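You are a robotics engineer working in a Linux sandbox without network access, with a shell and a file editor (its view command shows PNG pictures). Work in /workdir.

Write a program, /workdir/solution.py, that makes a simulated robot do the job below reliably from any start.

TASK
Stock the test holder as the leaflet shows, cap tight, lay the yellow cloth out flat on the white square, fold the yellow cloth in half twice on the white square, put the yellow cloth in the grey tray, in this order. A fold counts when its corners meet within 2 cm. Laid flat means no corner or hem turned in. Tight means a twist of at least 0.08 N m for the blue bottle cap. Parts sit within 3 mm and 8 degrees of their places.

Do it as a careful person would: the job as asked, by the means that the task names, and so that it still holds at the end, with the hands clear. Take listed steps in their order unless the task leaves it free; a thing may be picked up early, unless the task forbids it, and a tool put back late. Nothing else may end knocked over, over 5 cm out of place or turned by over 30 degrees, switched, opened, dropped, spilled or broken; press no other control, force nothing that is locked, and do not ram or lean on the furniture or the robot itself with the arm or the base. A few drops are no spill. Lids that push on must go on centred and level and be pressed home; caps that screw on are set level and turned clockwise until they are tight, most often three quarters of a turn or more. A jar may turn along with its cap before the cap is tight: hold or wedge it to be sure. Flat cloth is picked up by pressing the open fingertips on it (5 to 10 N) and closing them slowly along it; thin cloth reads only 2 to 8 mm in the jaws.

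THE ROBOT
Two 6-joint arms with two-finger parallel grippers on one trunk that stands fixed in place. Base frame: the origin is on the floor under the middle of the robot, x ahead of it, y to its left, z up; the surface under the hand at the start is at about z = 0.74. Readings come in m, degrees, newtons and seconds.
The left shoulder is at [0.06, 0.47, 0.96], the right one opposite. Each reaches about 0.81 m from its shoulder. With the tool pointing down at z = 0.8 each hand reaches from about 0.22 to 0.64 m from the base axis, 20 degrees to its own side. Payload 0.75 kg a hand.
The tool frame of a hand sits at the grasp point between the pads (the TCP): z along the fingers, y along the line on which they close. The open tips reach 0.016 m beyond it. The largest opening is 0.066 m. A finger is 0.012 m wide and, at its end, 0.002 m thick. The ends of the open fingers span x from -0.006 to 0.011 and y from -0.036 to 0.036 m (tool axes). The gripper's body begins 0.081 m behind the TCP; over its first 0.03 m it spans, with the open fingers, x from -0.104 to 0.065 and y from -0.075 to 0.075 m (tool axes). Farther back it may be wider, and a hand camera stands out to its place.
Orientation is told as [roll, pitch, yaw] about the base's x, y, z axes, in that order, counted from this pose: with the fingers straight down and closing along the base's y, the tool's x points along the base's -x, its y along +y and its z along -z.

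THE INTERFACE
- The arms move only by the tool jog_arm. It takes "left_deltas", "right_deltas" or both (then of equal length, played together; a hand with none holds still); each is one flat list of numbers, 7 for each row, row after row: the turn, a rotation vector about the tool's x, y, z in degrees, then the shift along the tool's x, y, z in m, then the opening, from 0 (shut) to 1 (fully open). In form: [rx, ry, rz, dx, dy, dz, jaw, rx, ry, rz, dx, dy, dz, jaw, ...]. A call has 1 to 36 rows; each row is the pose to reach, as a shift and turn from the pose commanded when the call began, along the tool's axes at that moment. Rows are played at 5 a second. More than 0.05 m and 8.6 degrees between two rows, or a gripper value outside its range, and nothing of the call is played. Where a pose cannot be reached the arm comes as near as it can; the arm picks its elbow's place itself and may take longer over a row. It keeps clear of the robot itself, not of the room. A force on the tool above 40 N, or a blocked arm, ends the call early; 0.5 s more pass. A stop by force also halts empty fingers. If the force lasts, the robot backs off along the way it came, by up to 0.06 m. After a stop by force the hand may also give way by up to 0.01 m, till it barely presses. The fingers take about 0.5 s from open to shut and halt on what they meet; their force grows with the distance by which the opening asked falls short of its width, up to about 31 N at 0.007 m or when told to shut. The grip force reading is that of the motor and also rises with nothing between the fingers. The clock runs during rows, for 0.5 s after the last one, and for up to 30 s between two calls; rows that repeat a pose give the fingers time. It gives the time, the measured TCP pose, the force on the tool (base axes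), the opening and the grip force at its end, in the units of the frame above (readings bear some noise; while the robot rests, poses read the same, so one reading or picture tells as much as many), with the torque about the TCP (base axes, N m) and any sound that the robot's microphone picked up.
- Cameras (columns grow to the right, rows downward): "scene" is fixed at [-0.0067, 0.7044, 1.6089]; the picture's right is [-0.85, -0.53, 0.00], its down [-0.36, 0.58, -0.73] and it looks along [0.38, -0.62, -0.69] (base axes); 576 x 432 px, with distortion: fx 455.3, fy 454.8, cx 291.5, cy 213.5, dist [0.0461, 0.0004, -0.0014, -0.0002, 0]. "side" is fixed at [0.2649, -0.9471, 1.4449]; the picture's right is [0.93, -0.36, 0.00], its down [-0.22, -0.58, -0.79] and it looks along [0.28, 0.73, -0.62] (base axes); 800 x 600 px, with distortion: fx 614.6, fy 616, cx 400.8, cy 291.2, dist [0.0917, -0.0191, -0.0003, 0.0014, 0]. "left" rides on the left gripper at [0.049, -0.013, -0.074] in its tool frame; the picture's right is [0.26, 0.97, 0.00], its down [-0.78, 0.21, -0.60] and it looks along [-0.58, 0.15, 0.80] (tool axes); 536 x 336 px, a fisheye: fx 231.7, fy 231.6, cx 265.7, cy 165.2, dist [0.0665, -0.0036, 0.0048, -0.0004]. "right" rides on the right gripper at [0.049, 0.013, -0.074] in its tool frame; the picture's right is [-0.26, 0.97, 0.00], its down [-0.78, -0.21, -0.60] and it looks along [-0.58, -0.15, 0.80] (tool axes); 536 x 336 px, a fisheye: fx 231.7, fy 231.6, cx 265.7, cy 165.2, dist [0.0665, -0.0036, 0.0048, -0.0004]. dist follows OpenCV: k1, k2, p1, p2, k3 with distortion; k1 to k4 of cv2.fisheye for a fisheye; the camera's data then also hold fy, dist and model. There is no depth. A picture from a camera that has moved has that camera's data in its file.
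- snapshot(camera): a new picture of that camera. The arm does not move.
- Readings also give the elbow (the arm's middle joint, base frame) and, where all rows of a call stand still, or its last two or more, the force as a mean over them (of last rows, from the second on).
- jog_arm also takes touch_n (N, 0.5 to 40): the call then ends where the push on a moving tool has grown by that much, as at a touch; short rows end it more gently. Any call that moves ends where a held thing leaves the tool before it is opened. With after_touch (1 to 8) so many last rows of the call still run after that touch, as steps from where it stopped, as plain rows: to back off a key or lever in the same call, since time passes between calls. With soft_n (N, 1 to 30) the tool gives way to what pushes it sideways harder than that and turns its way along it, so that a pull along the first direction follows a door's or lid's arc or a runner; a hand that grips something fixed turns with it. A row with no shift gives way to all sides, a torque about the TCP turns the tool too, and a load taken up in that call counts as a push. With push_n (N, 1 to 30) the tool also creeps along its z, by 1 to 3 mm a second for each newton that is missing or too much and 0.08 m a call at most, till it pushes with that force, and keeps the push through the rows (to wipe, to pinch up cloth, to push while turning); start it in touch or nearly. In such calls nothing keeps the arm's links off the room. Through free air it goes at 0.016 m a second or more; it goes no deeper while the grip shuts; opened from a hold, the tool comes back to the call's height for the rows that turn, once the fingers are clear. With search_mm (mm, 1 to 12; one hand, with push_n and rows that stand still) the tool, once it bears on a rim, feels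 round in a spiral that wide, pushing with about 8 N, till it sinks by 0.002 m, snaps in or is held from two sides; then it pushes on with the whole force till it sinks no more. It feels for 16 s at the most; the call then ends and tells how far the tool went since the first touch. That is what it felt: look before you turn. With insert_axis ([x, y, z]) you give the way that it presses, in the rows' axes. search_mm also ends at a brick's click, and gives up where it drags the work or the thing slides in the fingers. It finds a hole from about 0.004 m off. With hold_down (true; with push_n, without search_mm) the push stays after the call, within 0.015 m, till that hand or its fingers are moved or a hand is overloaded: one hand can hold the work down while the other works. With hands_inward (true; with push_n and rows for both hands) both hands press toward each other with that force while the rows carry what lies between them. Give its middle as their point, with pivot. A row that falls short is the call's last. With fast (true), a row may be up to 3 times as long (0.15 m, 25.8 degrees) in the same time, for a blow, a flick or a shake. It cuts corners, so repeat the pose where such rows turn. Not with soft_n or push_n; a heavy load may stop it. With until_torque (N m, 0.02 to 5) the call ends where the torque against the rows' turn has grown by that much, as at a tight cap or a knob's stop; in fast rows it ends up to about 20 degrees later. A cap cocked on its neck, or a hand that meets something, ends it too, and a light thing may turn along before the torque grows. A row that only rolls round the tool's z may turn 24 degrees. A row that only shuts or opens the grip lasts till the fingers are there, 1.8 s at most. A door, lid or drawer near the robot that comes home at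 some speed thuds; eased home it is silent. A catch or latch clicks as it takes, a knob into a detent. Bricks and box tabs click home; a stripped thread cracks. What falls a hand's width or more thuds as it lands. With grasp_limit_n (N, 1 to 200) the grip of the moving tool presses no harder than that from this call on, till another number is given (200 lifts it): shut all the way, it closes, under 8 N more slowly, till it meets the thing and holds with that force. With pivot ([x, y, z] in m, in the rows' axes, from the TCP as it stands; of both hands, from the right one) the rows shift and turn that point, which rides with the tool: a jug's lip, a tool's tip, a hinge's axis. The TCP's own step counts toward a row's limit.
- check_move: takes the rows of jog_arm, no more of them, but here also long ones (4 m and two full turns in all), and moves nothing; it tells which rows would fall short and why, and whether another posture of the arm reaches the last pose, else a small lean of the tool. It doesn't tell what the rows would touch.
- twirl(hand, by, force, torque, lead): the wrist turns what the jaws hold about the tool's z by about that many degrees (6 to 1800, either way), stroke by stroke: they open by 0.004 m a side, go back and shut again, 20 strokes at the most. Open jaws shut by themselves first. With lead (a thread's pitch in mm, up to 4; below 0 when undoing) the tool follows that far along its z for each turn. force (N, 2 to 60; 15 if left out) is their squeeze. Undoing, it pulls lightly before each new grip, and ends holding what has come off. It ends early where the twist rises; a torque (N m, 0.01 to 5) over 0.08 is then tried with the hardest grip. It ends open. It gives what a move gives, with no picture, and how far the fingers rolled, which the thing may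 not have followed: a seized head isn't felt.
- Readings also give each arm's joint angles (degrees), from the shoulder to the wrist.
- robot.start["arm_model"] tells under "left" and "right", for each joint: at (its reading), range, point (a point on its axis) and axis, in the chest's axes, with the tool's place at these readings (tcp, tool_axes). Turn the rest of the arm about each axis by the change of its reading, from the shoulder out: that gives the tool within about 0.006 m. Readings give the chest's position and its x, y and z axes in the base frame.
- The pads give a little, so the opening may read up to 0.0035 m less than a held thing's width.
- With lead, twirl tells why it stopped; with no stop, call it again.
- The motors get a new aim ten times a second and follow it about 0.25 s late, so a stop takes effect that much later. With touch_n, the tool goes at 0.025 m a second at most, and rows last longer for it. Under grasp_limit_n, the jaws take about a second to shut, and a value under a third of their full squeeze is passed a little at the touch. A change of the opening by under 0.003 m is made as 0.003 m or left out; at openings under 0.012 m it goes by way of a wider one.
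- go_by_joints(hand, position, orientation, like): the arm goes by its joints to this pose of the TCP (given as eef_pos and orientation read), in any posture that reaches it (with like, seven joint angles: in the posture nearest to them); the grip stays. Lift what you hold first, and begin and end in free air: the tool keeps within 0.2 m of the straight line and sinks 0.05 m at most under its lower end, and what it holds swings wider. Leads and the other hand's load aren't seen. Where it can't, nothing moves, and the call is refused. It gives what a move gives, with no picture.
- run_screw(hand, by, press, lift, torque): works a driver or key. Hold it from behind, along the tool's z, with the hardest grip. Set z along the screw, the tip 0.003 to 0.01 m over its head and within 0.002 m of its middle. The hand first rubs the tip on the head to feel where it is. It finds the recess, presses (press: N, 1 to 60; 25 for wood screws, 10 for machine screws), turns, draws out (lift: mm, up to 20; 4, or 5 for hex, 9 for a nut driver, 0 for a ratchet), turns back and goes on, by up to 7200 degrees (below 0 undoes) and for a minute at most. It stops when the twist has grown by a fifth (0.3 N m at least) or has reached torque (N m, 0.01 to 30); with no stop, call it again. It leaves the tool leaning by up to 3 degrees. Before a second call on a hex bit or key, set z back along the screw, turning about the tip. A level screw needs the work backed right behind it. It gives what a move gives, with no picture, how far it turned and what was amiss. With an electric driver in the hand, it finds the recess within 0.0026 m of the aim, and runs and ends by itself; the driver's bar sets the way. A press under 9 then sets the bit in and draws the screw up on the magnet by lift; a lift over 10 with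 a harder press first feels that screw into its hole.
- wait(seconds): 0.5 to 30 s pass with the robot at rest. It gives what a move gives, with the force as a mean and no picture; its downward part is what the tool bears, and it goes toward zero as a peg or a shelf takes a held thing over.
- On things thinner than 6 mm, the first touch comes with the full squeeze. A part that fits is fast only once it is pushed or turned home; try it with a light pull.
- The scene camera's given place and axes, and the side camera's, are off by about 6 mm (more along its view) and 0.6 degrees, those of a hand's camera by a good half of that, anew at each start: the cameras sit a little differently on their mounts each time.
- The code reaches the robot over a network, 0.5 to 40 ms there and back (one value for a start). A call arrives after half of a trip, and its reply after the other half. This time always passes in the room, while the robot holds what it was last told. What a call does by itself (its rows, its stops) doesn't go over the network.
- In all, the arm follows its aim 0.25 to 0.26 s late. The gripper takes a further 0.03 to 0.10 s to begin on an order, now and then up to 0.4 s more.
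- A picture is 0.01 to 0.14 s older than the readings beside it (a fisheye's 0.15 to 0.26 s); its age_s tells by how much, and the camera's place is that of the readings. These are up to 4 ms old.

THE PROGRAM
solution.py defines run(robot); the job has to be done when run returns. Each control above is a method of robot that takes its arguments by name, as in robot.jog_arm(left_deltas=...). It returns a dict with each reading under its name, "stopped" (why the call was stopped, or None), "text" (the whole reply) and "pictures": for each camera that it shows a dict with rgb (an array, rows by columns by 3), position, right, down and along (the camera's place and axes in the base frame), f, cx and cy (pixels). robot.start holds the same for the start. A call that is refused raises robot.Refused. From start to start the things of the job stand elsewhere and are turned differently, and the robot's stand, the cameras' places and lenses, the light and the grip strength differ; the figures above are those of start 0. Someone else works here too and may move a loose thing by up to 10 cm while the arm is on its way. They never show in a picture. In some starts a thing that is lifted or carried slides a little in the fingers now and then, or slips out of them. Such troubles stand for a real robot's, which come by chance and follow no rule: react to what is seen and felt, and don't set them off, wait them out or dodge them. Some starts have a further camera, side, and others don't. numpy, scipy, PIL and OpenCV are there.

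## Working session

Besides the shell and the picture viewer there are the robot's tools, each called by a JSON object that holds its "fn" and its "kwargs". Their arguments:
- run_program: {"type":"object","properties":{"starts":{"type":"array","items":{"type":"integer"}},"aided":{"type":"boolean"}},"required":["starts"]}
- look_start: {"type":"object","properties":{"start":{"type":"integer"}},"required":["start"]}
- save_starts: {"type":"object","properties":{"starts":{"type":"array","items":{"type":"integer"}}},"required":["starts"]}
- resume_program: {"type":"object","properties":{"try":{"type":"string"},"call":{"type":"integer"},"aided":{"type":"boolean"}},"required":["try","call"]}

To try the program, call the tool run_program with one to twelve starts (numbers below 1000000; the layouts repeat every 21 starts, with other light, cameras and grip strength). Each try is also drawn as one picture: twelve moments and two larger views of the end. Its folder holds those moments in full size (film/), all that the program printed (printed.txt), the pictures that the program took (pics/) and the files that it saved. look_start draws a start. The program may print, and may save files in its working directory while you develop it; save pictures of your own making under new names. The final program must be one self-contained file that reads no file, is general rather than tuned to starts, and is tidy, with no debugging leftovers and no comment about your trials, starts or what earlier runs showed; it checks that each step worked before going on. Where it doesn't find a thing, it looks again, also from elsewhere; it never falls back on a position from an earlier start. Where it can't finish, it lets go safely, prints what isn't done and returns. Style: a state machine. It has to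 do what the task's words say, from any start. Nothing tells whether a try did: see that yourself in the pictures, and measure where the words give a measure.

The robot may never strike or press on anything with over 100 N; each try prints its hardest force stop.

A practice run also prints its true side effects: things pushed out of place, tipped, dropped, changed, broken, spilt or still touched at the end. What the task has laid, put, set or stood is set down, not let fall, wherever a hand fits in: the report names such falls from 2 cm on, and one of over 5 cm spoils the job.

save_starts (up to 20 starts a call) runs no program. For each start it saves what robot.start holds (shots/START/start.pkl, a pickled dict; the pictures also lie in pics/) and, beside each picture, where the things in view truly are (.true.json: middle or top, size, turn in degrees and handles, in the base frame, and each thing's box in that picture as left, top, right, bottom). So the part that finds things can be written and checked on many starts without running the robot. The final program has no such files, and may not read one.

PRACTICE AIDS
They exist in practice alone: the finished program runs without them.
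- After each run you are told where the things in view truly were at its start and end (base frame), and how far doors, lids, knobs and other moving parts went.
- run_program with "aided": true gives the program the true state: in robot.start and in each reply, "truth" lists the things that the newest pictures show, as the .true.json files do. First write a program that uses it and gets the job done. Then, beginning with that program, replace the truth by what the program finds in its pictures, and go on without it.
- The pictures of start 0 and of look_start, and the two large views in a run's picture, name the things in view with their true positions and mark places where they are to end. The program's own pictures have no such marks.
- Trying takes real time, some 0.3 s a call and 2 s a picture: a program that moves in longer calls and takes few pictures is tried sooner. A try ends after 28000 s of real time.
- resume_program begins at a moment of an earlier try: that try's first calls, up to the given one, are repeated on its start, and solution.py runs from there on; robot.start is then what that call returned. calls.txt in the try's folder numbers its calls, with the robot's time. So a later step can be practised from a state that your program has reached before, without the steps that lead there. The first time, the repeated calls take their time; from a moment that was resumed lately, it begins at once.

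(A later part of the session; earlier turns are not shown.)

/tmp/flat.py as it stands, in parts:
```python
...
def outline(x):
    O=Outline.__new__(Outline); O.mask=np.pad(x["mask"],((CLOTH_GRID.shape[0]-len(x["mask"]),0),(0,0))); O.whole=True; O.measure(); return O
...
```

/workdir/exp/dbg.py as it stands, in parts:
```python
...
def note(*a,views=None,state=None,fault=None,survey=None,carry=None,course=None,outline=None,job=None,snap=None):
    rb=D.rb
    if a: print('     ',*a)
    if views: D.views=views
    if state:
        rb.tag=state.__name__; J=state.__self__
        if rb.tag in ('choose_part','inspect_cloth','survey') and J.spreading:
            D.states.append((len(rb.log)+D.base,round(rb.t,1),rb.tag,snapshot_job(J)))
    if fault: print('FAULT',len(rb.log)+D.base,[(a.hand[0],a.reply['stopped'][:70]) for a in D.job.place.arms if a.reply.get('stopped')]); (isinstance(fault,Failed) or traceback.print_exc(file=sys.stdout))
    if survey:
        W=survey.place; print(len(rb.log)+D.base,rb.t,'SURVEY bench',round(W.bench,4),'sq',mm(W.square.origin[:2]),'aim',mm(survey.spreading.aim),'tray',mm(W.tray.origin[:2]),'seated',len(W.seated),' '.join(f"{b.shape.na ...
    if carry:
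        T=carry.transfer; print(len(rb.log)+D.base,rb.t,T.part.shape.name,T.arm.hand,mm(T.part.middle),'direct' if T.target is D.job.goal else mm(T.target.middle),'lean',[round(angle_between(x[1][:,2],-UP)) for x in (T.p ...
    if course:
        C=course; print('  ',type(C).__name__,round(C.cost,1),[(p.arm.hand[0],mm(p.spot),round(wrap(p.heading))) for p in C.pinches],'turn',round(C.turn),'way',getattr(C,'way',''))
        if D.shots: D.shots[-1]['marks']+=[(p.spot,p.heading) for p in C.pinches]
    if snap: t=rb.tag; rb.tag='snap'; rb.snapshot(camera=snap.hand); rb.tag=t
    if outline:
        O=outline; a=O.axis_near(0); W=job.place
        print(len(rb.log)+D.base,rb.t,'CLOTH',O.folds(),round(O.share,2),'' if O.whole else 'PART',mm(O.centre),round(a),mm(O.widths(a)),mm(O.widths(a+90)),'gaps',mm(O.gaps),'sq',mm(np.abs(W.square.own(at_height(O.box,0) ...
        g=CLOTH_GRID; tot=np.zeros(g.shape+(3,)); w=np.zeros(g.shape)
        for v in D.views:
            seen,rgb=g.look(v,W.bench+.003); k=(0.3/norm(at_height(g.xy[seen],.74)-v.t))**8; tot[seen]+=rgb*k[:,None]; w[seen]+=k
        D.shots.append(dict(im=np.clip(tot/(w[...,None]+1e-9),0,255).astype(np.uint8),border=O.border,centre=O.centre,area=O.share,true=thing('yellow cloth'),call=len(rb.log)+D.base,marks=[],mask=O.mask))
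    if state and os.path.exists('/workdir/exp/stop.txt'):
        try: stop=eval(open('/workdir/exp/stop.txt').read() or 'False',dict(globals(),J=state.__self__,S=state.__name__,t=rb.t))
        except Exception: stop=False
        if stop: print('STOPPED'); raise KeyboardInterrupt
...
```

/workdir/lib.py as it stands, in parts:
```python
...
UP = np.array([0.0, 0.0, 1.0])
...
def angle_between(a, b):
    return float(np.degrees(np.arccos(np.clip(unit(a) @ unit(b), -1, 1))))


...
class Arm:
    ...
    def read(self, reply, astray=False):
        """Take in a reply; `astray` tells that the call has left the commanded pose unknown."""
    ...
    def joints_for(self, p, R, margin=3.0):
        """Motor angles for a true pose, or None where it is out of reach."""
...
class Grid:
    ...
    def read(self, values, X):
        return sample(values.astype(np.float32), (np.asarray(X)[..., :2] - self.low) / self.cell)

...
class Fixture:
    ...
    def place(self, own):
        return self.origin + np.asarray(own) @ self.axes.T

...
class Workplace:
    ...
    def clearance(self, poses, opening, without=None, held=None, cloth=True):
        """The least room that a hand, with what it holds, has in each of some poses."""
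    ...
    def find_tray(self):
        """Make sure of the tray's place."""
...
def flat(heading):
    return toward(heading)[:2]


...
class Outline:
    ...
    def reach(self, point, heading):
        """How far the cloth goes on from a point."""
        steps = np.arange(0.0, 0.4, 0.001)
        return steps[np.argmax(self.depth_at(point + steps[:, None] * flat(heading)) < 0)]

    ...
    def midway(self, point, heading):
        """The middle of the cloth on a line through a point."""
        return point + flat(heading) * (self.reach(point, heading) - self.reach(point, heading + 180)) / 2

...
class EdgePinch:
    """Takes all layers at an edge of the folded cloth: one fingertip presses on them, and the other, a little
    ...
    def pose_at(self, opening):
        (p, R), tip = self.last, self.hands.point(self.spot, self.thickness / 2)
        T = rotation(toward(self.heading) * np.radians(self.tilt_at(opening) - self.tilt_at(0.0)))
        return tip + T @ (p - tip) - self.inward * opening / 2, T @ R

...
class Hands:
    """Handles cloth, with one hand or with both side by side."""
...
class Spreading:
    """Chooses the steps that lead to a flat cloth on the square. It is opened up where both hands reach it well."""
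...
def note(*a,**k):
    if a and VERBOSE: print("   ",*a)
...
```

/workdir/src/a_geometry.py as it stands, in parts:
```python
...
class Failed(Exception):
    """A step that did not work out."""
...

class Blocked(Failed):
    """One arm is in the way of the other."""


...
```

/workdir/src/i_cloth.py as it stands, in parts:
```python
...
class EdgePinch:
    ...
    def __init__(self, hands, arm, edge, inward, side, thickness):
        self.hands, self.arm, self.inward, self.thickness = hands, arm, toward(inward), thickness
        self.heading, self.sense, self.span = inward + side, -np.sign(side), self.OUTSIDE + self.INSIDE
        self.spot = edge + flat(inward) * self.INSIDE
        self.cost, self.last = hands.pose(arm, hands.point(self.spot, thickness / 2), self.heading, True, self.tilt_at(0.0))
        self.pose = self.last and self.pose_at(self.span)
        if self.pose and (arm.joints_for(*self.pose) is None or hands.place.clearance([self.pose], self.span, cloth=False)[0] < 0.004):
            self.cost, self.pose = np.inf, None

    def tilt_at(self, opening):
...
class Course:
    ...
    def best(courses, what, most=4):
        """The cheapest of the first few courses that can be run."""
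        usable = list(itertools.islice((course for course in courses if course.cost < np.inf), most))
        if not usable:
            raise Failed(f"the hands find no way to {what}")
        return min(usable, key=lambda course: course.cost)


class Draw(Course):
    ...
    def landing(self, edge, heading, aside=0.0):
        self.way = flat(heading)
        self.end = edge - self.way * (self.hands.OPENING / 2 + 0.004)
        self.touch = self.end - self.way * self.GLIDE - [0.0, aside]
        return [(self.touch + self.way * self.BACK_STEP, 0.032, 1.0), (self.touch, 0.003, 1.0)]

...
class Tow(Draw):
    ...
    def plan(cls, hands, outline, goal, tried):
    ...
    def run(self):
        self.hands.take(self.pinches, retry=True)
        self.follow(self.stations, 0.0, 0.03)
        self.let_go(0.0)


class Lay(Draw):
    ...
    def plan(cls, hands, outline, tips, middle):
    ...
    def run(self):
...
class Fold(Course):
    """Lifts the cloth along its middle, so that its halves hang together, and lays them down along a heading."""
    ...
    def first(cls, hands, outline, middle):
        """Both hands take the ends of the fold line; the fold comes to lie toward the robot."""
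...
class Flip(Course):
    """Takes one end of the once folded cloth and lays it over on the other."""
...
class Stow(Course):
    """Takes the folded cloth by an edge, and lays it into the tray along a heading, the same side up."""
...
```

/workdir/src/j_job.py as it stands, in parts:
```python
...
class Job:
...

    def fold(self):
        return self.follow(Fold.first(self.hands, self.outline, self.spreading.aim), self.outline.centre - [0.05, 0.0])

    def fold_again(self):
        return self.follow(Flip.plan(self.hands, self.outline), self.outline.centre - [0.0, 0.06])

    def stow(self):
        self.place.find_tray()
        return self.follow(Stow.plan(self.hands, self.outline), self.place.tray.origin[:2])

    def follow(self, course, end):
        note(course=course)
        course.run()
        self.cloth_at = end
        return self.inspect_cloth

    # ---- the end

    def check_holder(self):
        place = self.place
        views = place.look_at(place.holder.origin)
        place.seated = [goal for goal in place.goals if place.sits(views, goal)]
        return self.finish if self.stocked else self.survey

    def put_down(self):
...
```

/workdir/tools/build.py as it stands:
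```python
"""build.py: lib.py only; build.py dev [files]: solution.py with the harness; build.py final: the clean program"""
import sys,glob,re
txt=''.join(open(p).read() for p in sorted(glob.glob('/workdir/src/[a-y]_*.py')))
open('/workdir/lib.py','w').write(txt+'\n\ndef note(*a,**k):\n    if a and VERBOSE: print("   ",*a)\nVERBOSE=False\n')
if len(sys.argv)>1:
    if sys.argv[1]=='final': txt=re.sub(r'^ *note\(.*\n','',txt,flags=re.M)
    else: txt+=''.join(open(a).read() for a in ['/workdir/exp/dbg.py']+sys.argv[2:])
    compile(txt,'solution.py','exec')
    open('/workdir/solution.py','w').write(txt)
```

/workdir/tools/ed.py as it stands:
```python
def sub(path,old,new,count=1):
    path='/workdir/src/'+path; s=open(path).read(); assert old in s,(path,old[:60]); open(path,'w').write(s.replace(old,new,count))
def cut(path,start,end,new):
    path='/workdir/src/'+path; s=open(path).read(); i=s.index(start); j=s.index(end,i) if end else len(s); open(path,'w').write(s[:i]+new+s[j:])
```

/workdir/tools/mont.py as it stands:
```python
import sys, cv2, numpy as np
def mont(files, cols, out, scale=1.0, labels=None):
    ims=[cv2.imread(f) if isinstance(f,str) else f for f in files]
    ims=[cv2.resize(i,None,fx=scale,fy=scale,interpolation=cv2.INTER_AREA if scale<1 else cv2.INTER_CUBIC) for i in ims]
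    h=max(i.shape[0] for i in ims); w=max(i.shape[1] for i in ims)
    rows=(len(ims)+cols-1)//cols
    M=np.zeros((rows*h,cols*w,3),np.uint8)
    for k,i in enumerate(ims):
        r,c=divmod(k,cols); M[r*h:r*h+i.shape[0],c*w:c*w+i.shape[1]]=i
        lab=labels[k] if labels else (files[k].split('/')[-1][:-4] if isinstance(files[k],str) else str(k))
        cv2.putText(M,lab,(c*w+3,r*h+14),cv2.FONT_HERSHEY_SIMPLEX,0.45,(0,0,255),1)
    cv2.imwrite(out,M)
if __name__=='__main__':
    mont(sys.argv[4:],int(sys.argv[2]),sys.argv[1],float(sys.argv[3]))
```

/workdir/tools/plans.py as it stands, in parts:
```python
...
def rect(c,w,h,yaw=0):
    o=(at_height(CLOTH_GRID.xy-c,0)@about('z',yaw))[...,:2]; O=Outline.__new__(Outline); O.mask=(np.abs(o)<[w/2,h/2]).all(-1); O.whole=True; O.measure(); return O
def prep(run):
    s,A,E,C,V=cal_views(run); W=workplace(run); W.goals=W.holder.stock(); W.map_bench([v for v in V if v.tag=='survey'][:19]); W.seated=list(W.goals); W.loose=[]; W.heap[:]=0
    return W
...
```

```bash
cd /workdir && cat tools/dev.py tools/ed.py && cat > /tmp/st.py <<'E'
import sys; sys.path.insert(0,'/workdir/tools')
from plans import *
W=prep('020_start1'); H=Hands(W); S=Spreading(H); aim=S.aim
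arm=W.arms[1]; print(np.degrees(arm.chain.limits), arm.chain.shoulder, np.degrees(arm.offsets))
O=rect(aim-[.055,.062],.132,.132,0)
for aside in (0,.016,.024):
  middle=O.midway(O.centre,90)-flat(90)*aside
  back=O.reach(middle,180)
  for side in (90,-90):
    P=EdgePinch(H,arm,middle-flat(0)*back,0,side,.0016)
    if P.last is None: print(aside,side,'no last'); continue
    for pose in (P.last,P.pose_at(P.span)):
        q=arm.joints_for(*pose,margin=-20); print(aside,side,None if q is None else np.degrees(q).round(1), pose[0].round(3), round(angle_between(pose[1][:,2],-UP)))
E
python3 /tmp/st.py
```

```text
import sys,pickle,types,re,time; sys.path.insert(0,'/workdir'); sys.path.insert(0,'/workdir/tools')
from lib import *
from mont import mont
np.set_printoptions(precision=2,suppress=True,linewidth=190)
def base(s):
    rb=types.SimpleNamespace(start=s); A={h:Arm(rb,h) for h in HANDS}; E=Estimate()
    return A,E,{h:Camera(A[h],s['pictures'][h],E) for h in HANDS}
def load(run):
    s,log=pickle.load(open(f'/workdir/runs/{run}/log.pkl','rb'))
    for n,kw,r,tag in log:
        for p in r.get('pictures',{}).values(): p['rgb']=cv2.imdecode(p['rgb'],1)
    return s,log
def views_of(log,A,C):
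    V=[]
    for k,(n,kw,r,tag) in enumerate(log):
        if 't' in r:
            for a in A.values(): a.read(r)
        if n=='snapshot' and kw['camera'] in HANDS:
            c=kw['camera']; v=View(C[c],r['pictures'][c]); v.name=c
            v.tag=tag; v.k=k+1; v.truth=r.get('truth'); V.append(v)
    return V
def start_of(run): return int(re.search(r'start(\d+)',run).group(1))
def cal_views(run):
    s,log=load(run); c=pickle.load(open(f'/workdir/cal/{"w" if int(run[:3])>11 else ""}{start_of(run)}.pkl','rb'))
    A,E,C=base(c['start']); E.x,E.cov=c['x'][:24],c['cov'][:24,:24]
    for h in HANDS: A[h].offsets=E[h+' joints']
    return c['start'],A,E,C,views_of(log,A,C)
def crop(v,X,half=0.05,size=300):
    c=v.pixels(X); r=half/norm(np.array(X)-v.t)*v.lens.focal[0]; s=size/2/r
    Mx=np.array([[-s,0,size/2+s*c[0]],[0,-s,size/2+s*c[1]]])
    return cv2.warpAffine(v.rgb[...,::-1],Mx,(size,size),flags=cv2.INTER_CUBIC),lambda uv:-np.asarray(uv)*s+Mx[:,2]
def dots(im,uv,col=(0,0,255),r=1):
    for u in np.reshape(uv,(-1,2)): cv2.circle(im,(int(u[0]*8),int(u[1]*8)),r*8,col,-1,cv2.LINE_AA,3)
SH={'cleaner bottle':BOTTLE,'black loupe':LOUPE,'blue bottle cap':CAP,'green test cell':CELL,'orange brush':BRUSH}
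def true_body(t):
    sh=SH[t['name']]; ax=UP if t['tilt']<45 else toward(t['yaw']+90)
    return Body(sh,np.array(t['centre'])-ax*max(t['size'][2],sh.length)/2,ax)

def workplace(run):
    """a Workplace from the cache, without a robot"""
    st=run if isinstance(run,int) else start_of(run); c=pickle.load(open(f'/workdir/cal/w{st}.pkl','rb'))
    W=Workplace(types.SimpleNamespace(start=c['start'])); W.estimate.x,W.estimate.cov=c['x'],c['cov']; W.calibrated=True
    for a in W.arms: a.offsets=W.estimate[a.hand+' joints']
    W.bench,W.clutter,W.heap=c['bench'],c['clutter'],c['heap']
    W.holder,W.tray,W.square=[k(*v) for k,v in zip((Holder,Tray,Square),c['fix'])]
    W.loose=[Body({s.name:s for s in GRIP_HEIGHT}[n],f_,a_) for n,f_,a_ in c['loose']]
    return W
def sub(path,old,new,count=1):
    path='/workdir/src/'+path; s=open(path).read(); assert old in s,(path,old[:60]); open(path,'w').write(s.replace(old,new,count))
def cut(path,start,end,new):
    path='/workdir/src/'+path; s=open(path).read(); i=s.index(start); j=s.index(end,i) if end else len(s); open(path,'w').write(s[:i]+new+s[j:])
[[-175.  175.]
 [-104.   70.]
 [   2.  178.]
 [-175.  175.]
 [-105.  126.]
 [-175.  175.]] [ 0.06 -0.47  0.96] [-0.55  0.17 -0.11 -0.52  1.52 -2.57]
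0 90 [ 64.8  66.8  52.1  51.1  13.6 -74. ] [0.34 0.19 0.76] 52
0 90 [ 64.1  67.   50.7  55.5  22.  -68.9] [0.32 0.19 0.76] 51
0 -90 no last
0.016 90 [ 66.5  67.   44.4   8.5  28.3 -31.7] [0.33 0.18 0.76] 39
0.016 90 [ 65.2  68.4  40.5  22.6  36.8 -36.8] [0.32 0.18 0.76] 37
0.016 -90 [ 66.5  66.9  44.6   6.4  29.8 150.1] [0.34 0.17 0.75] 37
0.016 -90 [ 65.2  68.3  40.7  20.7  38.2 144.6] [0.32 0.17 0.75] 35
0.024 90 [ 66.5  65.8  46.    6.4  29.5 -29.9] [0.33 0.17 0.76] 37
0.024 90 [ 65.2  67.3  42.   20.8  38.1 -35.6] [0.32 0.17 0.76] 35
0.024 -90 [ 66.5  65.8  46.2   4.4  31.1 151.7] [0.34 0.17 0.75] 36
0.024 -90 [ 65.2  67.2  42.2  19.   39.5 145.8] [0.32 0.17 0.75] 33
```

```bash
cd /workdir && cat > /tmp/e1.py <<'E'
import sys; sys.path.insert(0,'/workdir/tools')
from ed import *
sub('i_cloth.py','''        if self.pose and (arm.joints_for(*self.pose) is None or hands.place.clearance([self.pose], self.span, cloth=False)[0] < 0.004):
            self.cost, self.pose = np.inf, None
''','''        if self.pose and (arm.joints_for(*self.pose, margin=1.0) is None
                          or hands.place.clearance([self.pose], self.span, cloth=False)[0] < 0.004):
            self.cost, self.pose = np.inf, None
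''')
sub('i_cloth.py','self.end = edge - self.way * (self.hands.OPENING / 2 + 0.004)','self.end = edge - self.way * (self.hands.OPENING / 2 - 0.003)')
sub('i_cloth.py','raise Failed(f"the hands find no way to {what}")','raise NoWay(f"the hands find no way to {what}")')
sub('a_geometry.py','''class Blocked(Failed):''','''class NoWay(Failed):
    """A step cannot be planned."""


class Blocked(Failed):''')
cut('j_job.py','    def fold(self):','    # ---- the end','''    def fold(self):
        return self.follow(lambda: Fold.first(self.hands, self.outline, self.spreading.aim), self.outline.centre - [0.05, 0.0])

    def fold_again(self):
        return self.follow(lambda: Flip.plan(self.hands, self.outline), self.outline.centre - [0.0, 0.06])

    def stow(self):
        self.place.find_tray()
        return self.follow(lambda: Stow.plan(self.hands, self.outline), self.place.tray.origin[:2])

    def follow(self, plan, end):
        """Run a course with the cloth; where there is none from how it lies, it is laid out anew."""
        try:
            course = plan()
        except NoWay as fault:
            print(fault)
            self.folds = -1
            return self.spread
        note(course=course)
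        course.run()
        self.cloth_at = end
        return self.inspect_cloth

''')
E
python3 /tmp/e1.py && python3 tools/build.py && timeout 550 python3 tools/plans.py 020_start1 020_start7 020_start12 020_start14
```

```text
020_start1 sq [439.37 285.28] aim [-20. -22.] look [True, True, True] [True, True, True]
   lay 3.1 NO again 3.3 0.8 NO NO
   fold 3.5 3.9 NO 4.5 2.4    flip 0.3l 0.3l 0.3l 0.3l 0.3l    stow 4.0r 4.7r NO 5.5r 2.9r
020_start7 sq [433.35 288.86] aim [-20. -22.] look [True, True, True] [True, True, True]
   lay 3.0 NO again 3.3 0.8 NO NO
   fold 3.1 3.8 NO 4.2 2.2    flip 0.4l 0.3l 0.4l 0.3l 0.4l    stow 4.1r 4.5r NO 5.4r 2.8r
020_start12 sq [432.71 289.35] aim [-20. -22.] look [True, True, True] [True, True, True]
   lay 3.1 NO again 3.3 0.8 NO NO
   fold 3.1 3.9 NO 4.5 2.3    flip 0.4l 0.4l 0.4l 0.3l 0.4l    stow 4.0r 4.6r NO 5.5r 2.9r
020_start14 sq [442.41 285.55] aim [-20. -22.] look [True, True, True] [True, True, True]
   lay 3.3 NO again 3.5 0.8 NO NO
   fold 3.4 4.1 NO 4.8 2.5    flip 0.3l 0.3l 0.3l 0.3l 0.3l    stow 4.1r 4.5r NO 5.5r 2.8r
```

```bash
cd /workdir && python3 - <<'E'
s=open('exp/dbg.py').read()
s=s.replace("""(isinstance(fault,Failed) or traceback.print_exc(file=sys.stdout))
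""","""(isinstance(fault,Failed) or traceback.print_exc(file=sys.stdout))
    if fault and not isinstance(fault,Failed): raise KeyboardInterrupt
""")
open('exp/dbg.py','w').write(s)
E
echo "J.surveys>=6 or J.cloth_looks>=16" > exp/stop.txt; python3 tools/build.py dev && python3 -m pyflakes lib.py 2>/dev/null | head; cat src/f_room.py
```

```text
# ---------------------------------------------------------------- the workplace

class Workplace:
    """What is known of the bench, and the means to look at it and to get about over it."""

    BENCH_GUESS = 0.74
    # Places to look from: x, y, z, heading, lean and roll of the hand.
    SURVEY = {
        "right": [(0.42, -0.50, 1.02, 0, 0, 0), (0.54, -0.44, 0.93, 5, 0, 50), (0.60, -0.42, 0.98, 5, 10, -40),
                  (0.42, -0.30, 0.95, -20, 25, 0), (0.56, -0.26, 0.94, 25, 0, -70), (0.40, -0.33, 0.96, 65, 25, -20),
                  (0.34, -0.22, 1.03, 40, 0, -20), (0.56, -0.18, 1.0, 30, 10, 10), (0.54, -0.10, 0.95, 35, 15, 120),
                  (0.45, -0.02, 0.94, 50, 15, -50)],
        "left": [(0.40, 0.38, 1.03, -15, 0, 0), (0.52, 0.30, 0.94, -20, 0, -60), (0.58, 0.22, 1.0, -25, 10, 30),
                 (0.40, 0.24, 0.95, 10, 25, 0), (0.36, 0.16, 1.03, -45, 0, 20), (0.42, 0.26, 0.95, -75, 25, 20),
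                 (0.53, 0.10, 0.96, -35, 15, -120), (0.46, 0.03, 0.94, -48, 15, 45), (0.52, 0.08, 1.0, -40, 15, 0)],
    }

    def __init__(self, robot):
        self.robot, self.estimate = robot, Estimate()
        self.arms = [Arm(robot, hand) for hand in HANDS]
        self.cameras = {arm: Camera(arm, robot.start["pictures"][arm.hand], self.estimate) for arm in self.arms}
        self.bench, self.calibrated = self.BENCH_GUESS, False
        self.holder = self.tray = self.square = None
        self.goals, self.seated, self.loose = [], [], []
        self.clutter, self.heap, self.bare = np.zeros((3,) + BENCH_GRID.shape)

    def look(self, arm):
        arm.pause()
        return View(self.cameras[arm], self.robot.snapshot(camera=arm.hand)["pictures"][arm.hand])

    def bodies(self, without=None):
        known = self.loose + self.seated + (self.holder.tubes if self.holder else [])
        return [body for body in known if body is not without]

    def room_at(self, X, without=None, cloth=True):
        """How far points lie from everything but the bench top itself."""
        heights = BENCH_GRID.read(np.maximum(self.clutter, self.heap * cloth), X)
        room = np.where(heights > 0.002, X[..., 2] - self.bench - heights, 0.1)
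        low, high = X.reshape(-1, 3).min(0) - 0.08, X.reshape(-1, 3).max(0) + 0.08
        near = [body for body in self.bodies(without) if np.all((low < body.middle) & (body.middle < high))]
        for thing in near + [fixture for fixture in (self.holder, self.tray) if fixture]:
            room = np.minimum(room, thing.distance(X))
        return room

    def clearance(self, poses, opening, without=None, held=None, cloth=True):
        """The least room that a hand, with what it holds, has in each of some poses."""
        points, margins = hand_points(opening)
        if held:
            points, margins = np.vstack([points, held.skin]), np.r_[margins, np.full(len(held.skin), 0.004)]
        X = points @ np.array([R.T for _, R in poses]) + np.array([p for p, _ in poses])[:, None]
        over_bench = np.where(margins > 0, X[..., 2] - self.bench + 0.004, 0.1)
        return (np.minimum(self.room_at(X, without, cloth), over_bench) - margins).min(1)

    def travel(self, arm, pose, held=None, opening=None, least_rise=0.0):
        """Take a hand to a pose, going over whatever is in the way."""
        here, goal = arm.pose, arm.joints_for(*pose, margin=0.0)
        if goal is None:
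            raise Failed(f"the {arm.hand} hand cannot reach {np.round(pose[0], 3)}")
        wide = max(arm.opening, opening or 0.0)
        for level in min(here[0][2], pose[0][2]) + np.arange(0.0, 0.3, 0.02):
            up = self.raised(arm, here, max(level - here[0][2], least_rise))
            down = self.raised(arm, pose, level - pose[0][2])[::-1]
            first, last = ([arm.q] + up)[-1], (down + [goal])[0]
            across = [first + (last - first) * s for s in np.linspace(0, 1, 4 + int(np.abs(last - first).max() / 0.08))]
            room = self.clearance([arm.chain.pose(q + arm.offsets) for q in across], wide, held=held)
            ends = np.minimum(np.arange(len(room)), np.arange(len(room))[::-1])
            if np.all(room > np.minimum(0.005 * (1 + ends), 0.02)):
                break
        else:
            raise Failed(f"the {arm.hand} hand finds no clear way")
        other = self.other(arm)
        if min(arm.gap_to(other, q, other.q) for q in up + across + down + [goal]) < 0.008:
            raise Blocked(f"the {other.hand} arm is in the way of the other")
        if arm.astray or not held:
            if up:
                play({arm: arm.commands_for(up)})
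            up = []
            if not held and self.swing_is_safe(first, last, arm):
                if opening is not None and abs(opening - arm.opening) > 0.002:
                    arm.grip(opening)
                arm.swing(last)
                first = last
            elif arm.astray:
                arm.swing(arm.q)
        count = arm.rows_needed([arm.chain.pose(last)], 0.035, arm.chain.pose(first))[0]
        count = max(count, int(np.abs(last - first).max() / 0.13))
        path = up + [first + (last - first) * s for s in np.arange(1, count + 1) / count] + down[1:] + [goal]
        if np.abs(np.array(path) - arm.q).max() > 0.02 or opening is not None and abs(opening - arm.opening) > 0.002:
            if not play({arm: arm.commands_for(path)}, opening):
                raise Failed(f"the {arm.hand} arm was stopped on its way: {arm.reply['stopped']}")

    def swing_is_safe(self, first, last, arm):
        return min(arm.chain.pose(q)[0][2] for q in (first, last)) > self.bench + 0.18

    @staticmethod
    def raised(arm, pose, rise):
        """Motor angles that lift a pose, drawing it in where the reach runs out."""
        path, (p, R) = [], pose
        for _ in range(int(np.ceil(rise / 0.02 - 0.1))):
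            p = p + UP * 0.02
            for inward in np.arange(0.0, 0.03, 0.004):
                q = arm.joints_for(p - toward(arm.heading_to(p)) * inward, R, margin=0.0)
                if q is not None:
                    p = p - toward(arm.heading_to(p)) * inward
                    path.append(q)
                    break
        return path

    def park(self, arm):
        side = np.sign(arm.chain.shoulder[1])
        pose = np.array([0.36, 0.52 * side, self.bench + 0.26]), tool_axes(10 * side)
        if norm(arm.pose[0] - pose[0]) > 0.1:
            self.travel(arm, pose, opening=arm.MAX_OPENING)

    def park_both(self):
        try:
            self.park(self.arms[0])
        except Blocked:
            self.park(self.arms[1])
        for arm in self.arms:
            self.park(arm)

    def free(self, arm):
        """Set down what a hand holds where it is, and raise the hand."""
        if arm.astray:
            arm.swing(arm.q)
        if arm.jaw < 0.05 and arm.opening > 0.001:
            with contextlib.suppress(Failed):
                arm.shift(UP * min(self.bench + 0.025 - arm.pose[0][2], 0.0), step=0.01, touch_n=10)
            arm.grip(max(arm.opening + 0.012, 0.03), rows=3)
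        path = self.raised(arm, arm.pose, min(self.bench + 0.16 - arm.pose[0][2], 0.06))
        if path:
            play({arm: arm.commands_for(path)})

    def other(self, arm):
        return self.arms[1 - self.arms.index(arm)]

    def look_from(self, arm, poses):
        self.park(self.other(arm))
        views = []
        for pose in poses:
            self.travel(arm, pose, opening=arm.MAX_OPENING)
            views.append(self.look(arm))
        return views

    def look_round(self, shift):
        """Views from all the places to look from, each shifted a little where the arm can do that."""
        views = []
        for arm in self.arms:
            poses = [(np.array(stand[:3]), tool_axes(*stand[3:])) for stand in self.SURVEY[arm.hand]]
            views += self.look_from(arm, [(p if arm.joints_for(p + shift, R) is None else p + shift, R) for p, R in poses])
        return views

    def look_at(self, point):
        """Views of a point from three sides, by the nearer hand."""
        arm = min(self.arms, key=lambda arm: arm.distance_to(point))
        out, poses = arm.heading_to(point), []
        for aside in (0.1, 0.0, -0.1):
            way = at_height(point - arm.chain.shoulder, 0.0) - toward(out) * 0.04 + toward(out + 90) * aside
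            p = at_height(arm.chain.shoulder + unit(way) * np.clip(norm(way), 0.3, 0.48), self.bench + 0.22)
            poses.append((p, tool_axes(out - 300 * aside, 14)))
        return self.look_from(arm, poses)

    def calibrate(self, views):
        before = self.estimate.x, self.estimate.cov
        if np.median(calibrate(self.estimate, views)) < 15:
            self.estimate.x, self.estimate.cov = before
            raise Failed("the pictures have too little in common to calibrate the arms")
        for arm in self.arms:
            arm.offsets = self.estimate[arm.hand + " joints"]
        for view in views:
            del view.depth
        self.calibrated = True

    def find_fixtures(self, views):
        whiteness = BENCH_GRID.vote(views, self.bench + 0.012, "white")[0]
        self.holder = self.holder or Holder.find(views, whiteness, self.bench)
        self.square = self.square or Square.find(views, BENCH_GRID.vote(views, self.bench, "white")[0], self.bench)
        self.tray = Tray.find(views, whiteness, self.bench)
        if not (self.holder and self.square and self.tray):
            raise Failed("the holder, the square or the tray is not to be seen")
        self.bench = (self.holder.origin[2] + self.square.origin[2]) / 2
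        self.goals = self.goals or self.holder.stock()

    def find_tray(self):
        """Make sure of the tray's place."""
        views = self.look_at(self.tray.origin)
        tray = Tray.find(views, BENCH_GRID.vote(views, self.bench + 0.012, "white")[0], self.bench)
        if tray is None:
            self.find_fixtures(self.look_round(0.0))
        else:
            note("tray", (tray.origin - self.tray.origin) * 1e3)
            self.tray = tray

    def sits(self, views, goal):
        """Whether some views show a part in its place."""
        near = nearest_views(views, goal.at(goal.shape.length), 5) or views
        others = self.holder.tubes + [body for body in self.seated if body is not goal]
        seen, met = fit_body(near, goal, goal.middle, shifts(*np.diag([0.002, 0.002, 0.002])), others)
        colour = colour_fit(near, [seen], hiders=others)[0]
        note("sits", goal.shape.name, round(met, 2), round(colour, 2), (seen.foot - goal.foot) * 1e3)
        return met > 0.35 and colour > 0.5 and norm((seen.foot - goal.foot)[:2]) < 0.0035 and seen.foot[2] < goal.foot[2] + 0.007

    def map_bench(self, views):
        """Note what stands where, apart from the parts and the fixtures. Gives the cells in which parts may be."""
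        grid, floor = BENCH_GRID, at_height(BENCH_GRID.xy, self.bench)
        heights = skyline(views, self.bench)
        yellow, blue, black = grid.vote(views, self.bench + 0.012, "yellow", "blue", "black")
        cloth = ndimage.binary_opening(yellow > 0.6, np.ones((5, 5)))
        blue, black = (large_patches(share > 0.4, 0.003) for share in (blue, black))
        in_tray = np.abs(self.tray.own(floor)[..., :2]).max(-1) < Tray.HALF + 0.004
        modelled = ndimage.binary_dilation((self.holder.distance(floor) < 0.004) | in_tray | cloth, iterations=6)
        large = ndimage.binary_opening(heights > 0.01, np.ones((15, 15)))
        large = ndimage.binary_dilation(large & ~modelled, iterations=2)
        self.clutter = ndimage.maximum_filter(heights * large * ~modelled, 3)
        self.heap = heights * ndimage.binary_dilation(cloth, iterations=1)
        self.bare = ndimage.binary_closing(grid.vote(views, self.bench, "bench")[0] > 0.5, np.ones((7, 7)))

        front = np.median(grid.xy[0, self.bare.argmax(1), 0])
        self.clutter[grid.xy[..., 0] < front + 0.03] = 0.0

        # Blue cloth beside the square hides its own flanks; it is a low heap that rises from its edge.
        beyond = np.abs(self.square.own(floor)[..., :2]).max(-1) - Square.HALF
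        heap = ndimage.binary_propagation(blue & (beyond < 0.08), mask=blue)
        around = ndimage.distance_transform_edt(~heap) * grid.cell < 0.1 * heap.any()
        self.clutter[around] = np.minimum(self.clutter, np.clip(1.5 * (beyond - 0.01), 0, 0.06))[around]
        return ~large & ~ndimage.binary_dilation(blue | black, iterations=3)

    def take_stock(self, views):
        """Find the parts: those in their places, those on the bench, and any that have strayed."""
        free = self.map_bench(views)
        self.seated = [goal for goal in self.goals if self.sits(views, goal)]
        wanted = [goal.shape for goal in self.goals if goal not in self.seated]
        off_holder = self.holder.distance(at_height(BENCH_GRID.xy, self.bench)) > 0.004
        found = [pose for shape in dict.fromkeys(wanted) for pose in find_resting(views, self.bench, free & off_holder, shape)]
        sure = distinct(found, wanted, 0.55)
        for shape in dict.fromkeys(wanted):
            if sum(part.shape is shape for part in sure) < wanted.count(shape):
                found += find_strayed(views, self.bench, free, shape, self.seated + sure, self.holder.tubes)
        self.loose = distinct(found, wanted, 0.33)
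```

```bash
cd /workdir && cat src/g_parts.py src/h_stock.py
```

```text
# ---------------------------------------------------------------- handling the parts

PAD = np.array([0.003, 0.0, 0.011])
GRIP_HEIGHT = {BOTTLE: 0.038, CAP: 0.008, LOUPE: 0.028, BRUSH: 0.056, CELL: 0.036}


def hold(shape, angle):
    """A part between the pads, in tool axes, with its top turned by an angle from the wrist toward the tool's x."""
    axis = about("y", -angle) @ -UP
    pad = PAD * [shape is not CAP, 1, 1]
    return Body(shape, pad - axis * GRIP_HEIGHT[shape], axis)


def pose_holding(held, body, spin):
    """The tool's pose that puts a held part where a body is, spun about the body's axis by so many degrees."""
    R = frame_around(body.axis) @ about("z", spin) @ frame_around(held.axis).T
    return body.foot - R @ held.foot, R


def pose_near(held, body, R):
    """The tool's pose that puts a held part where a body is, with the least turn from given axes."""
    R = rotation(np.cross(R @ held.axis, body.axis)) @ R
    return body.foot - R @ held.foot, R


class Transfer:
    """One carry of a part: the arm, the tool's poses at both ends, and where the part is to go."""

    def __init__(self, arm, part, target, pick, place):
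        self.arm, self.part, self.target, self.pick, self.place = arm, part, target, pick, place


class Planner:
    """Chooses how to take a part and where to put it, by way of the bench where it cannot go straight home."""

    ANGLES = (0, 15, -15, 30, -30, 45, -45, 55, -55, 70, -70, 90, -90, 110, -110, 125, -125, 135, -135, 150, -150)

    def __init__(self, place, part, goal, spare_cloth=True):
        self.place, self.part, self.goal, self.spare_cloth, self.known = place, part, goal, spare_cloth, {}

    def best_pose(self, arm, body, angle):
        """The cost and the tool's pose of the best way to have a part there in a certain hold.
        The closing fingers swing a lying brush into line, so it may be taken askew."""
        if (arm, body, angle) not in self.known:
            best = np.inf, None
            for askew in (0, 20, -20, 35, -35) if body is self.part and body.shape is BRUSH else (0,):
                if best[0] > abs(askew) / 12:
                    best = min(best, self.search(arm, body, angle, askew), key=lambda option: option[0])
            self.known[arm, body, angle] = best
        return self.known[arm, body, angle]

    def search(self, arm, body, angle, askew):
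        held, options, grip = hold(body.shape, angle), [], body.at(GRIP_HEIGHT[body.shape])
        opening = 2 * body.shape.radius + (0.008 if body is self.goal else 0.012 + 0.0003 * abs(askew))
        swung = body.moved(grip - about("z", askew) @ grip, about("z", askew))
        for spin in range(0, 360, 10):
            p, R = pose_holding(held, swung, spin)
            if R[2, 2] > -0.55 or abs(R[2, 1]) > 0.2:
                continue
            tips = p[2] + hand_points(opening)[0][:16] @ R[2]
            p = p + UP * max(self.place.bench + 0.001 - tips.min(), 0.0)
            joints = [arm.joints_for(p + UP * rise, R) for rise in (0.0, 0.05)]
            if all(q is not None for q in joints):
                options.append((max(map(arm.strain, joints)) + 3 * abs(R[2, 1]) + abs(askew) / 12, (p, R)))
        if not options or askew and self.place.room_at(swung.skin, self.part, cloth=False).min() < 0.002:
            return np.inf, None
        poses = [(p + UP * rise, R) for _, (p, R) in options for rise in (0.0, 0.015, 0.035)]
        room = self.place.clearance(poses, opening, without=self.part, cloth=self.spare_cloth).reshape(-1, 3).min(1)
        costs = np.where(room > 0.0015, [cost for cost, _ in options] + 2 * ramp(room, 0.009, 0.0015), np.inf)
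        return costs.min(), options[np.argmin(costs)][1]

    def transfer(self, source, target):
        """The cost and the best way of one carry."""
        best = np.inf, None
        for arm in self.place.arms:
            if max(arm.distance_to(source.middle), arm.distance_to(target.middle)) > 0.76:
                continue
            for angle in self.ANGLES[:1] if target is self.goal and target.shape is CAP else self.ANGLES:
                leans = [abs(abs(angle) - angle_between(body.axis, UP)) for body in (source, target)]
                cost = sum((lean / 45) ** 2 for lean in leans) + 0.3 * (angle < 0)
                if max(leans) < 56 and cost < best[0]:
                    ends = []
                    for body in (target, source):
                        more, pose = self.best_pose(arm, body, angle) if cost < best[0] else (np.inf, None)
                        cost, ends = cost + more, [pose] + ends
                    if cost < best[0]:
                        best = cost, Transfer(arm, source, target, *ends)
        return best

    def free_spots(self):
        """Bare places on the bench, those that suit the arm at the holder first."""
        place, grid = self.place, Grid([0.32, -0.5], [0.62, 0.3], 0.03)
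        spots = grid.xy.reshape(-1, 2)
        around = np.vstack([circle(12) * radius for radius in (0.0, 0.018, 0.036, 0.05)])
        free = place.room_at(at_height(spots[:, None] + around[:, :2], place.bench + 0.004), self.part).min(1) > 0.004
        free &= BENCH_GRID.read(place.bare, spots[:, None] + around[:24, :2]).min(1) > 0.5
        free &= np.abs(place.tray.own(at_height(spots, 0.0))[:, :2]).max(1) > Tray.HALF
        main = min(place.arms, key=lambda arm: arm.distance_to(self.goal.foot))
        reached = np.any([(arm.distance_to(spots) < 0.72) & (arm.distance_to(self.part.middle) < 0.76) for arm in place.arms], 0)
        spots = spots[free & reached]
        cost = np.abs(main.distance_to(spots) - 0.48) + 0.15 * norm(spots - self.part.middle[:2]) + 0.04 * (spots[:, 0] < 0.34)
        return spots[np.argsort(cost)], main

    def next_transfer(self):
        direct = self.transfer(self.part, self.goal)
        if direct[0] < 4.5:
            return direct[1]
        spots, main = self.free_spots()
        shape, options, tried = self.part.shape, [(direct[0] - 2, direct[1])], []
        for spot in spots:
            if any(norm(spot - other) < 0.04 for other in tried):
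                continue
            tried.append(spot)
            lying = [toward(main.heading_to(spot) + turn) for turn in (180, 140, 220, 90, 270)]
            for axes in ([] if shape is BRUSH else [[UP]]) + ([lying] if self.part.axis[2] < 0.5 else []):
                for axis in axes:
                    target = resting(shape, spot, self.place.bench, axis)
                    cost, first = self.transfer(self.part, target)
                    gain = main.distance_to(self.part.middle) - main.distance_to(spot) + 0.3 * (axis[2] - self.part.axis[2])
                    if first:
                        rest = self.transfer(target, self.goal)[0]
                        options.append((0.5 * cost + (rest if rest < np.inf else 10 - gain if gain > 0.03 else np.inf), first))
            if sum(cost < 10 for cost, _ in options) >= 4 or len(tried) > 14:
                break
        cost, best = min(options, key=lambda option: option[0])
        if cost == np.inf:
            raise Failed(f"no hand can get at the {shape.name}")
        return best


class Carry:
    """Carries out a transfer."""

    def __init__(self, place, transfer):
        self.place, self.transfer, self.arm, self.shape = place, transfer, transfer.arm, transfer.part.shape
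        self.held = None

    def pick_up(self):
        """Look at the part from close by and take it."""
        place, arm, part, shape, (p, R) = self.place, self.arm, self.transfer.part, self.shape, self.transfer.pick
        opening = 2 * shape.radius + 0.012 + 0.017 * abs(part.axis @ R[:, 1])
        top = max(part.at(0)[2], part.at(shape.length)[2]) + shape.radius * (abs(part.axis[2]) < 0.5)
        rise = min(max(top + 0.028 - p[2], 0.04), 0.05)
        place.park(place.other(arm))
        place.travel(arm, (p + UP * rise, R), opening=max(opening, 0.04))
        view, others = place.look(arm), place.bodies(without=part)
        seen, met = settle([view], part, others)
        note("pick", round(met, 2), colour_fit([view], [seen], hiders=others), (seen.middle - part.middle) * 1e3)
        if met * colour_fit([view], [seen], hiders=others)[0] < 0.2:
            raise Moved(f"the {shape.name} is not where it was")
        p, R = pose_near(part.seen_from(p, R), seen, R)
        arm.move([(p + UP * rise * 0.6, R)], opening=opening)
        if not arm.move([(p, R)], step=0.015, touch_n=18) or arm.pose[0][2] > p[2] + 0.006:
            raise Moved(f"something is in the way of the {shape.name}")
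        if abs(arm.pose[0][2] - p[2]) > 0.0015:
            play({arm: arm.commands_for([arm.joints_for(p, R, margin=-9.0)])})
        if norm((arm.pose[0] - p)[:2]) > 0.0015:
            arm.aim(np.zeros(3), p, within=0.001)
        arm.grip(0.0, rows=3)
        place.loose.remove(part)
        note("gripped", (arm.pose[0] - p) * 1e3, arm.opening)
        if not self.grips:
            raise Moved(f"the fingers did not find the {shape.name}")
        held = seen.seen_from(*arm.pose)
        height, axis = (PAD - held.foot) @ held.axis, unit(held.axis * [1, 0, 1])
        self.held = Body(shape, held.at(height) * [1, 0, 1] - axis * height, axis)

    @property
    def grips(self):
        width = 2 * self.shape.radius_at(GRIP_HEIGHT[self.shape] - 0.004)
        return width - 0.007 < self.arm.opening < 2 * self.shape.radius + 0.004

    @property
    def body(self):
        return self.held.moved(*self.arm.pose)

    def check_grip(self):
        if not self.grips:
            self.held = None
            raise Moved(f"the {self.shape.name} has slipped out of the fingers")

    def check_hold(self, doubt):
        """See how the part lies in the hand; in doubt, or if it is not as expected, look how it has slid."""
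        view = self.place.look(self.arm)
        self.check_grip()
        p, R = view.tool
        pad = p + R @ PAD

        def fit(slide, turn):
            swung = rotation(R[:, 1] * np.radians(turn))
            guess = self.held.moved(p, R).moved(pad - swung @ pad - UP * slide, swung)
            freedoms = shifts(R[:, 0] * 0.002, R[:, 1] * 0.0005, R[:, 2] * 0.002) + turns(R[:, 1] * 1.5, R[:, 0] * 0.7)
            seen, met = fit_body([view], guess, pad, freedoms, reaches=(0.004, 0.002, 0.001, 0.0006))
            return met * colour_fit([view], [seen])[0], seen

        score, seen = fit(0.0, 0)
        note("hold", round(score, 2), (seen.seen_from(p, R).foot - self.held.foot) * 1e3, round(angle_between(seen.axis, R @ self.held.axis), 1))
        if doubt or score < 0.3:
            best = max(itertools.starmap(fit, itertools.product((0.0, 0.004, 0.008, 0.013), (0, 7, -7, 15, -15))), key=lambda pair: pair[0])
            note("slid?", round(best[0], 2), (best[1].seen_from(p, R).foot - self.held.foot) * 1e3, round(angle_between(best[1].axis, R @ self.held.axis), 1))
            if best[0] > max(1.4 * score, 0.35):
                score, seen = best
        if score > 0.2:
            self.held = seen.seen_from(p, R)
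        return view

    def over(self, point, height):
        return pose_near(self.held, Body(self.shape, point + UP * height, self.transfer.target.axis), self.transfer.place[1])

    def bring_over(self, point, doubt=False):
        try:
            self.place.travel(self.arm, self.over(point, 0.016), held=self.held, least_rise=0.02)
        finally:
            self.check_grip()
        return self.check_hold(doubt)

    def lower_to(self, height, step):
        self.arm.shift(UP * (height - self.body.foot[2]), step=step)

    def enter(self, mouth, depth):
        """Lead the part's foot into a mouth. Tells whether it went in by a depth."""
        arm = self.arm
        arm.move([self.over(mouth, 0.006)], step=0.005)
        arm.aim(self.held.foot, mouth)
        self.lower_to(mouth[2] - depth - 0.003, 0.004)
        note("enter", (self.body.foot - mouth) * 1e3, arm.force)
        if self.body.foot[2] > mouth[2] - depth:
            arm.press(8, search_mm=4, insert_axis=(arm.pose[1].T @ -UP).tolist())
            note("searched", (self.body.foot - mouth) * 1e3, arm.force)
        self.check_grip()
        return self.body.foot[2] < mouth[2] - depth and norm((self.body.foot - mouth)[:2]) < 0.005

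    def let_go(self):
        arm = self.arm
        if arm.astray:
            arm.swing(arm.q)
        arm.bear(arm.q, np.zeros(3))
        arm.grip(2 * self.shape.radius + 0.008, rows=2)
        self.held = None
        arm.shift(UP * 0.05, step=0.02)

    def set_down(self):
        """Put the part on the bench, for another grip."""
        target = self.transfer.target
        self.bring_over(target.foot)
        self.arm.move([self.over(target.foot, 0.006), self.over(target.foot, -0.002)], step=0.005)
        self.let_go()
        self.place.loose.append(target)

    def put_back(self):
        """Put the part down where it came from."""
        transfer = self.transfer
        self.transfer = Transfer(self.arm, transfer.part, transfer.part, transfer.pick, transfer.pick)
        self.set_down()

    def seat(self):
        """Put the part into its socket."""
        place, goal = self.place, self.transfer.target
        for attempt in range(3):
            tube = place.holder.tube_at(goal.foot)
            view = self.bring_over(tube.at(tube.shape.length), doubt=attempt > 0)
            holder, _ = place.holder.fit([view], shifts(*np.diag([0.002, 0.002, 0.0005])) + turns(UP * 0.3),
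                                         others=[*place.seated, self.held.moved(*view.tool)], reaches=(0.003, 0.0015, 0.001))
            tube = holder.tube_at(goal.foot)
            if self.enter(tube.at(tube.shape.length), 0.003):
                self.lower_to(tube.at(Holder.PLATE)[2] - 0.002, 0.008)
                note("home", (self.body.foot - tube.at(Holder.PLATE)) * 1e3, self.arm.force)
                if self.body.foot[2] < tube.at(Holder.PLATE)[2] + 0.008:
                    return self.let_go()
            self.lower_to(tube.at(tube.shape.length)[2] + 0.02, 0.01)
        raise Failed(f"the {self.shape.name} does not go into its socket")

    def set_on_bottle(self):
        """Put the cap on the bottle's neck, and keep hold of it."""
        place = self.place
        for attempt in range(3):
            bottle = place.goals[0]
            view = self.bring_over(bottle.at(BOTTLE.length), doubt=attempt > 0)
            bottle, _ = fit_body([view], bottle, bottle.at(BOTTLE.length), shifts(*np.diag([0.002, 0.002, 0.0005])),
                                 others=[self.held.moved(*view.tool), place.holder.tubes[0]], reaches=(0.003, 0.0015, 0.001))
            if self.enter(bottle.at(BOTTLE.length), 0.002):
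                return
            self.lower_to(bottle.at(BOTTLE.length)[2] + 0.02, 0.01)
        raise Failed("the cap does not go onto the bottle")


class Capping:
    """Screws the cap down. The bottle would spin in its socket, so for the last turn it is tilted until it jams."""

    PITCH, THREAD = 0.003, 530
    ROLL_LIMIT, JAM_TILT, TIGHT = 160, 5.5, 0.12

    def __init__(self, place, arm):
        self.place, self.arm, self.turned = place, arm, 0.0
        if arm.astray:
            arm.swing(arm.q)
        arm.bear(arm.q, -UP * 3)
        self.start = arm.pose[0]

    def joints(self, tilt=0.0):
        """Motor angles with the fingers on the cap, as far down as it has got, tilted sideways with the bottle."""
        arm, side = self.arm, toward(self.arm.heading_to(self.start) + 90)
        p = self.start - UP * self.PITCH * min(self.turned, self.THREAD) / 360
        pivot, swung = at_height(p, self.place.bench + 0.017), rotation(np.cross(UP, side) * np.radians(tilt))
        q = arm.joints_for(pivot + swung @ (p - pivot), swung @ tool_axes(arm.heading_to(p)), margin=0.0)
        if q is None:
            raise Failed("the hand cannot stand upright over the bottle")
        return np.r_[q[:5], arm.q[5]], side

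    @property
    def roll_left(self):
        return self.ROLL_LIMIT - np.degrees(self.arm.q[5])

    def new_grip(self):
        arm = self.arm
        arm.grip(2 * CAP.radius + 0.01)
        arm.roll(self.roll_left - 2 * self.ROLL_LIMIT)
        play({arm: arm.commands_for([self.joints()[0]])})
        arm.grip(0.0, rows=2)

    def turn(self, degrees):
        """Turn the cap a little further. Gives the twist that is then read."""
        twist = self.arm.roll(degrees)
        self.turned += degrees
        if abs(self.arm.opening - 2 * CAP.radius) > 0.005:
            raise Moved("the fingers have lost the cap")
        return twist

    def stroke(self, degrees, wedge=0.0, enough=np.inf):
        """Turn the cap with one grip, wedged by a sideways force if one is given, until the twist is enough.
        Gives the twists that were read."""
        q, side = self.joints(self.JAM_TILT if wedge else 0.0)
        self.arm.bear(q, side * wedge - UP * 4)
        count, twists = int(np.ceil(degrees / (25 if wedge else 80))), []
        while len(twists) < count and sum(twists[-4:-1]) / 3 < enough:
            twists.append(self.turn(degrees / count))
        self.arm.bear(self.joints()[0], np.zeros(3))
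        note("twist", wedge, round(self.turned), np.round(twists, 2), (self.arm.pose[0] - self.start) * 1e3, self.arm.opening)
        return twists

    def tighten(self):
        """Tells whether the twist rose well beyond that of the running thread."""
        twists = []
        while self.turned < 390:
            if self.roll_left < 60:
                self.new_grip()
            twists += self.stroke(min(400 - self.turned, self.roll_left))
        enough = np.clip(np.median(twists), 0.09, 0.13) + self.TIGHT
        for wedge in (6, 7, 9):
            self.new_grip()
            twists = self.stroke(self.roll_left, wedge, enough)
            if max(sum(twists[-4:-1]), sum(twists[-3:])) / 3 >= enough:
                return True
        return False
```

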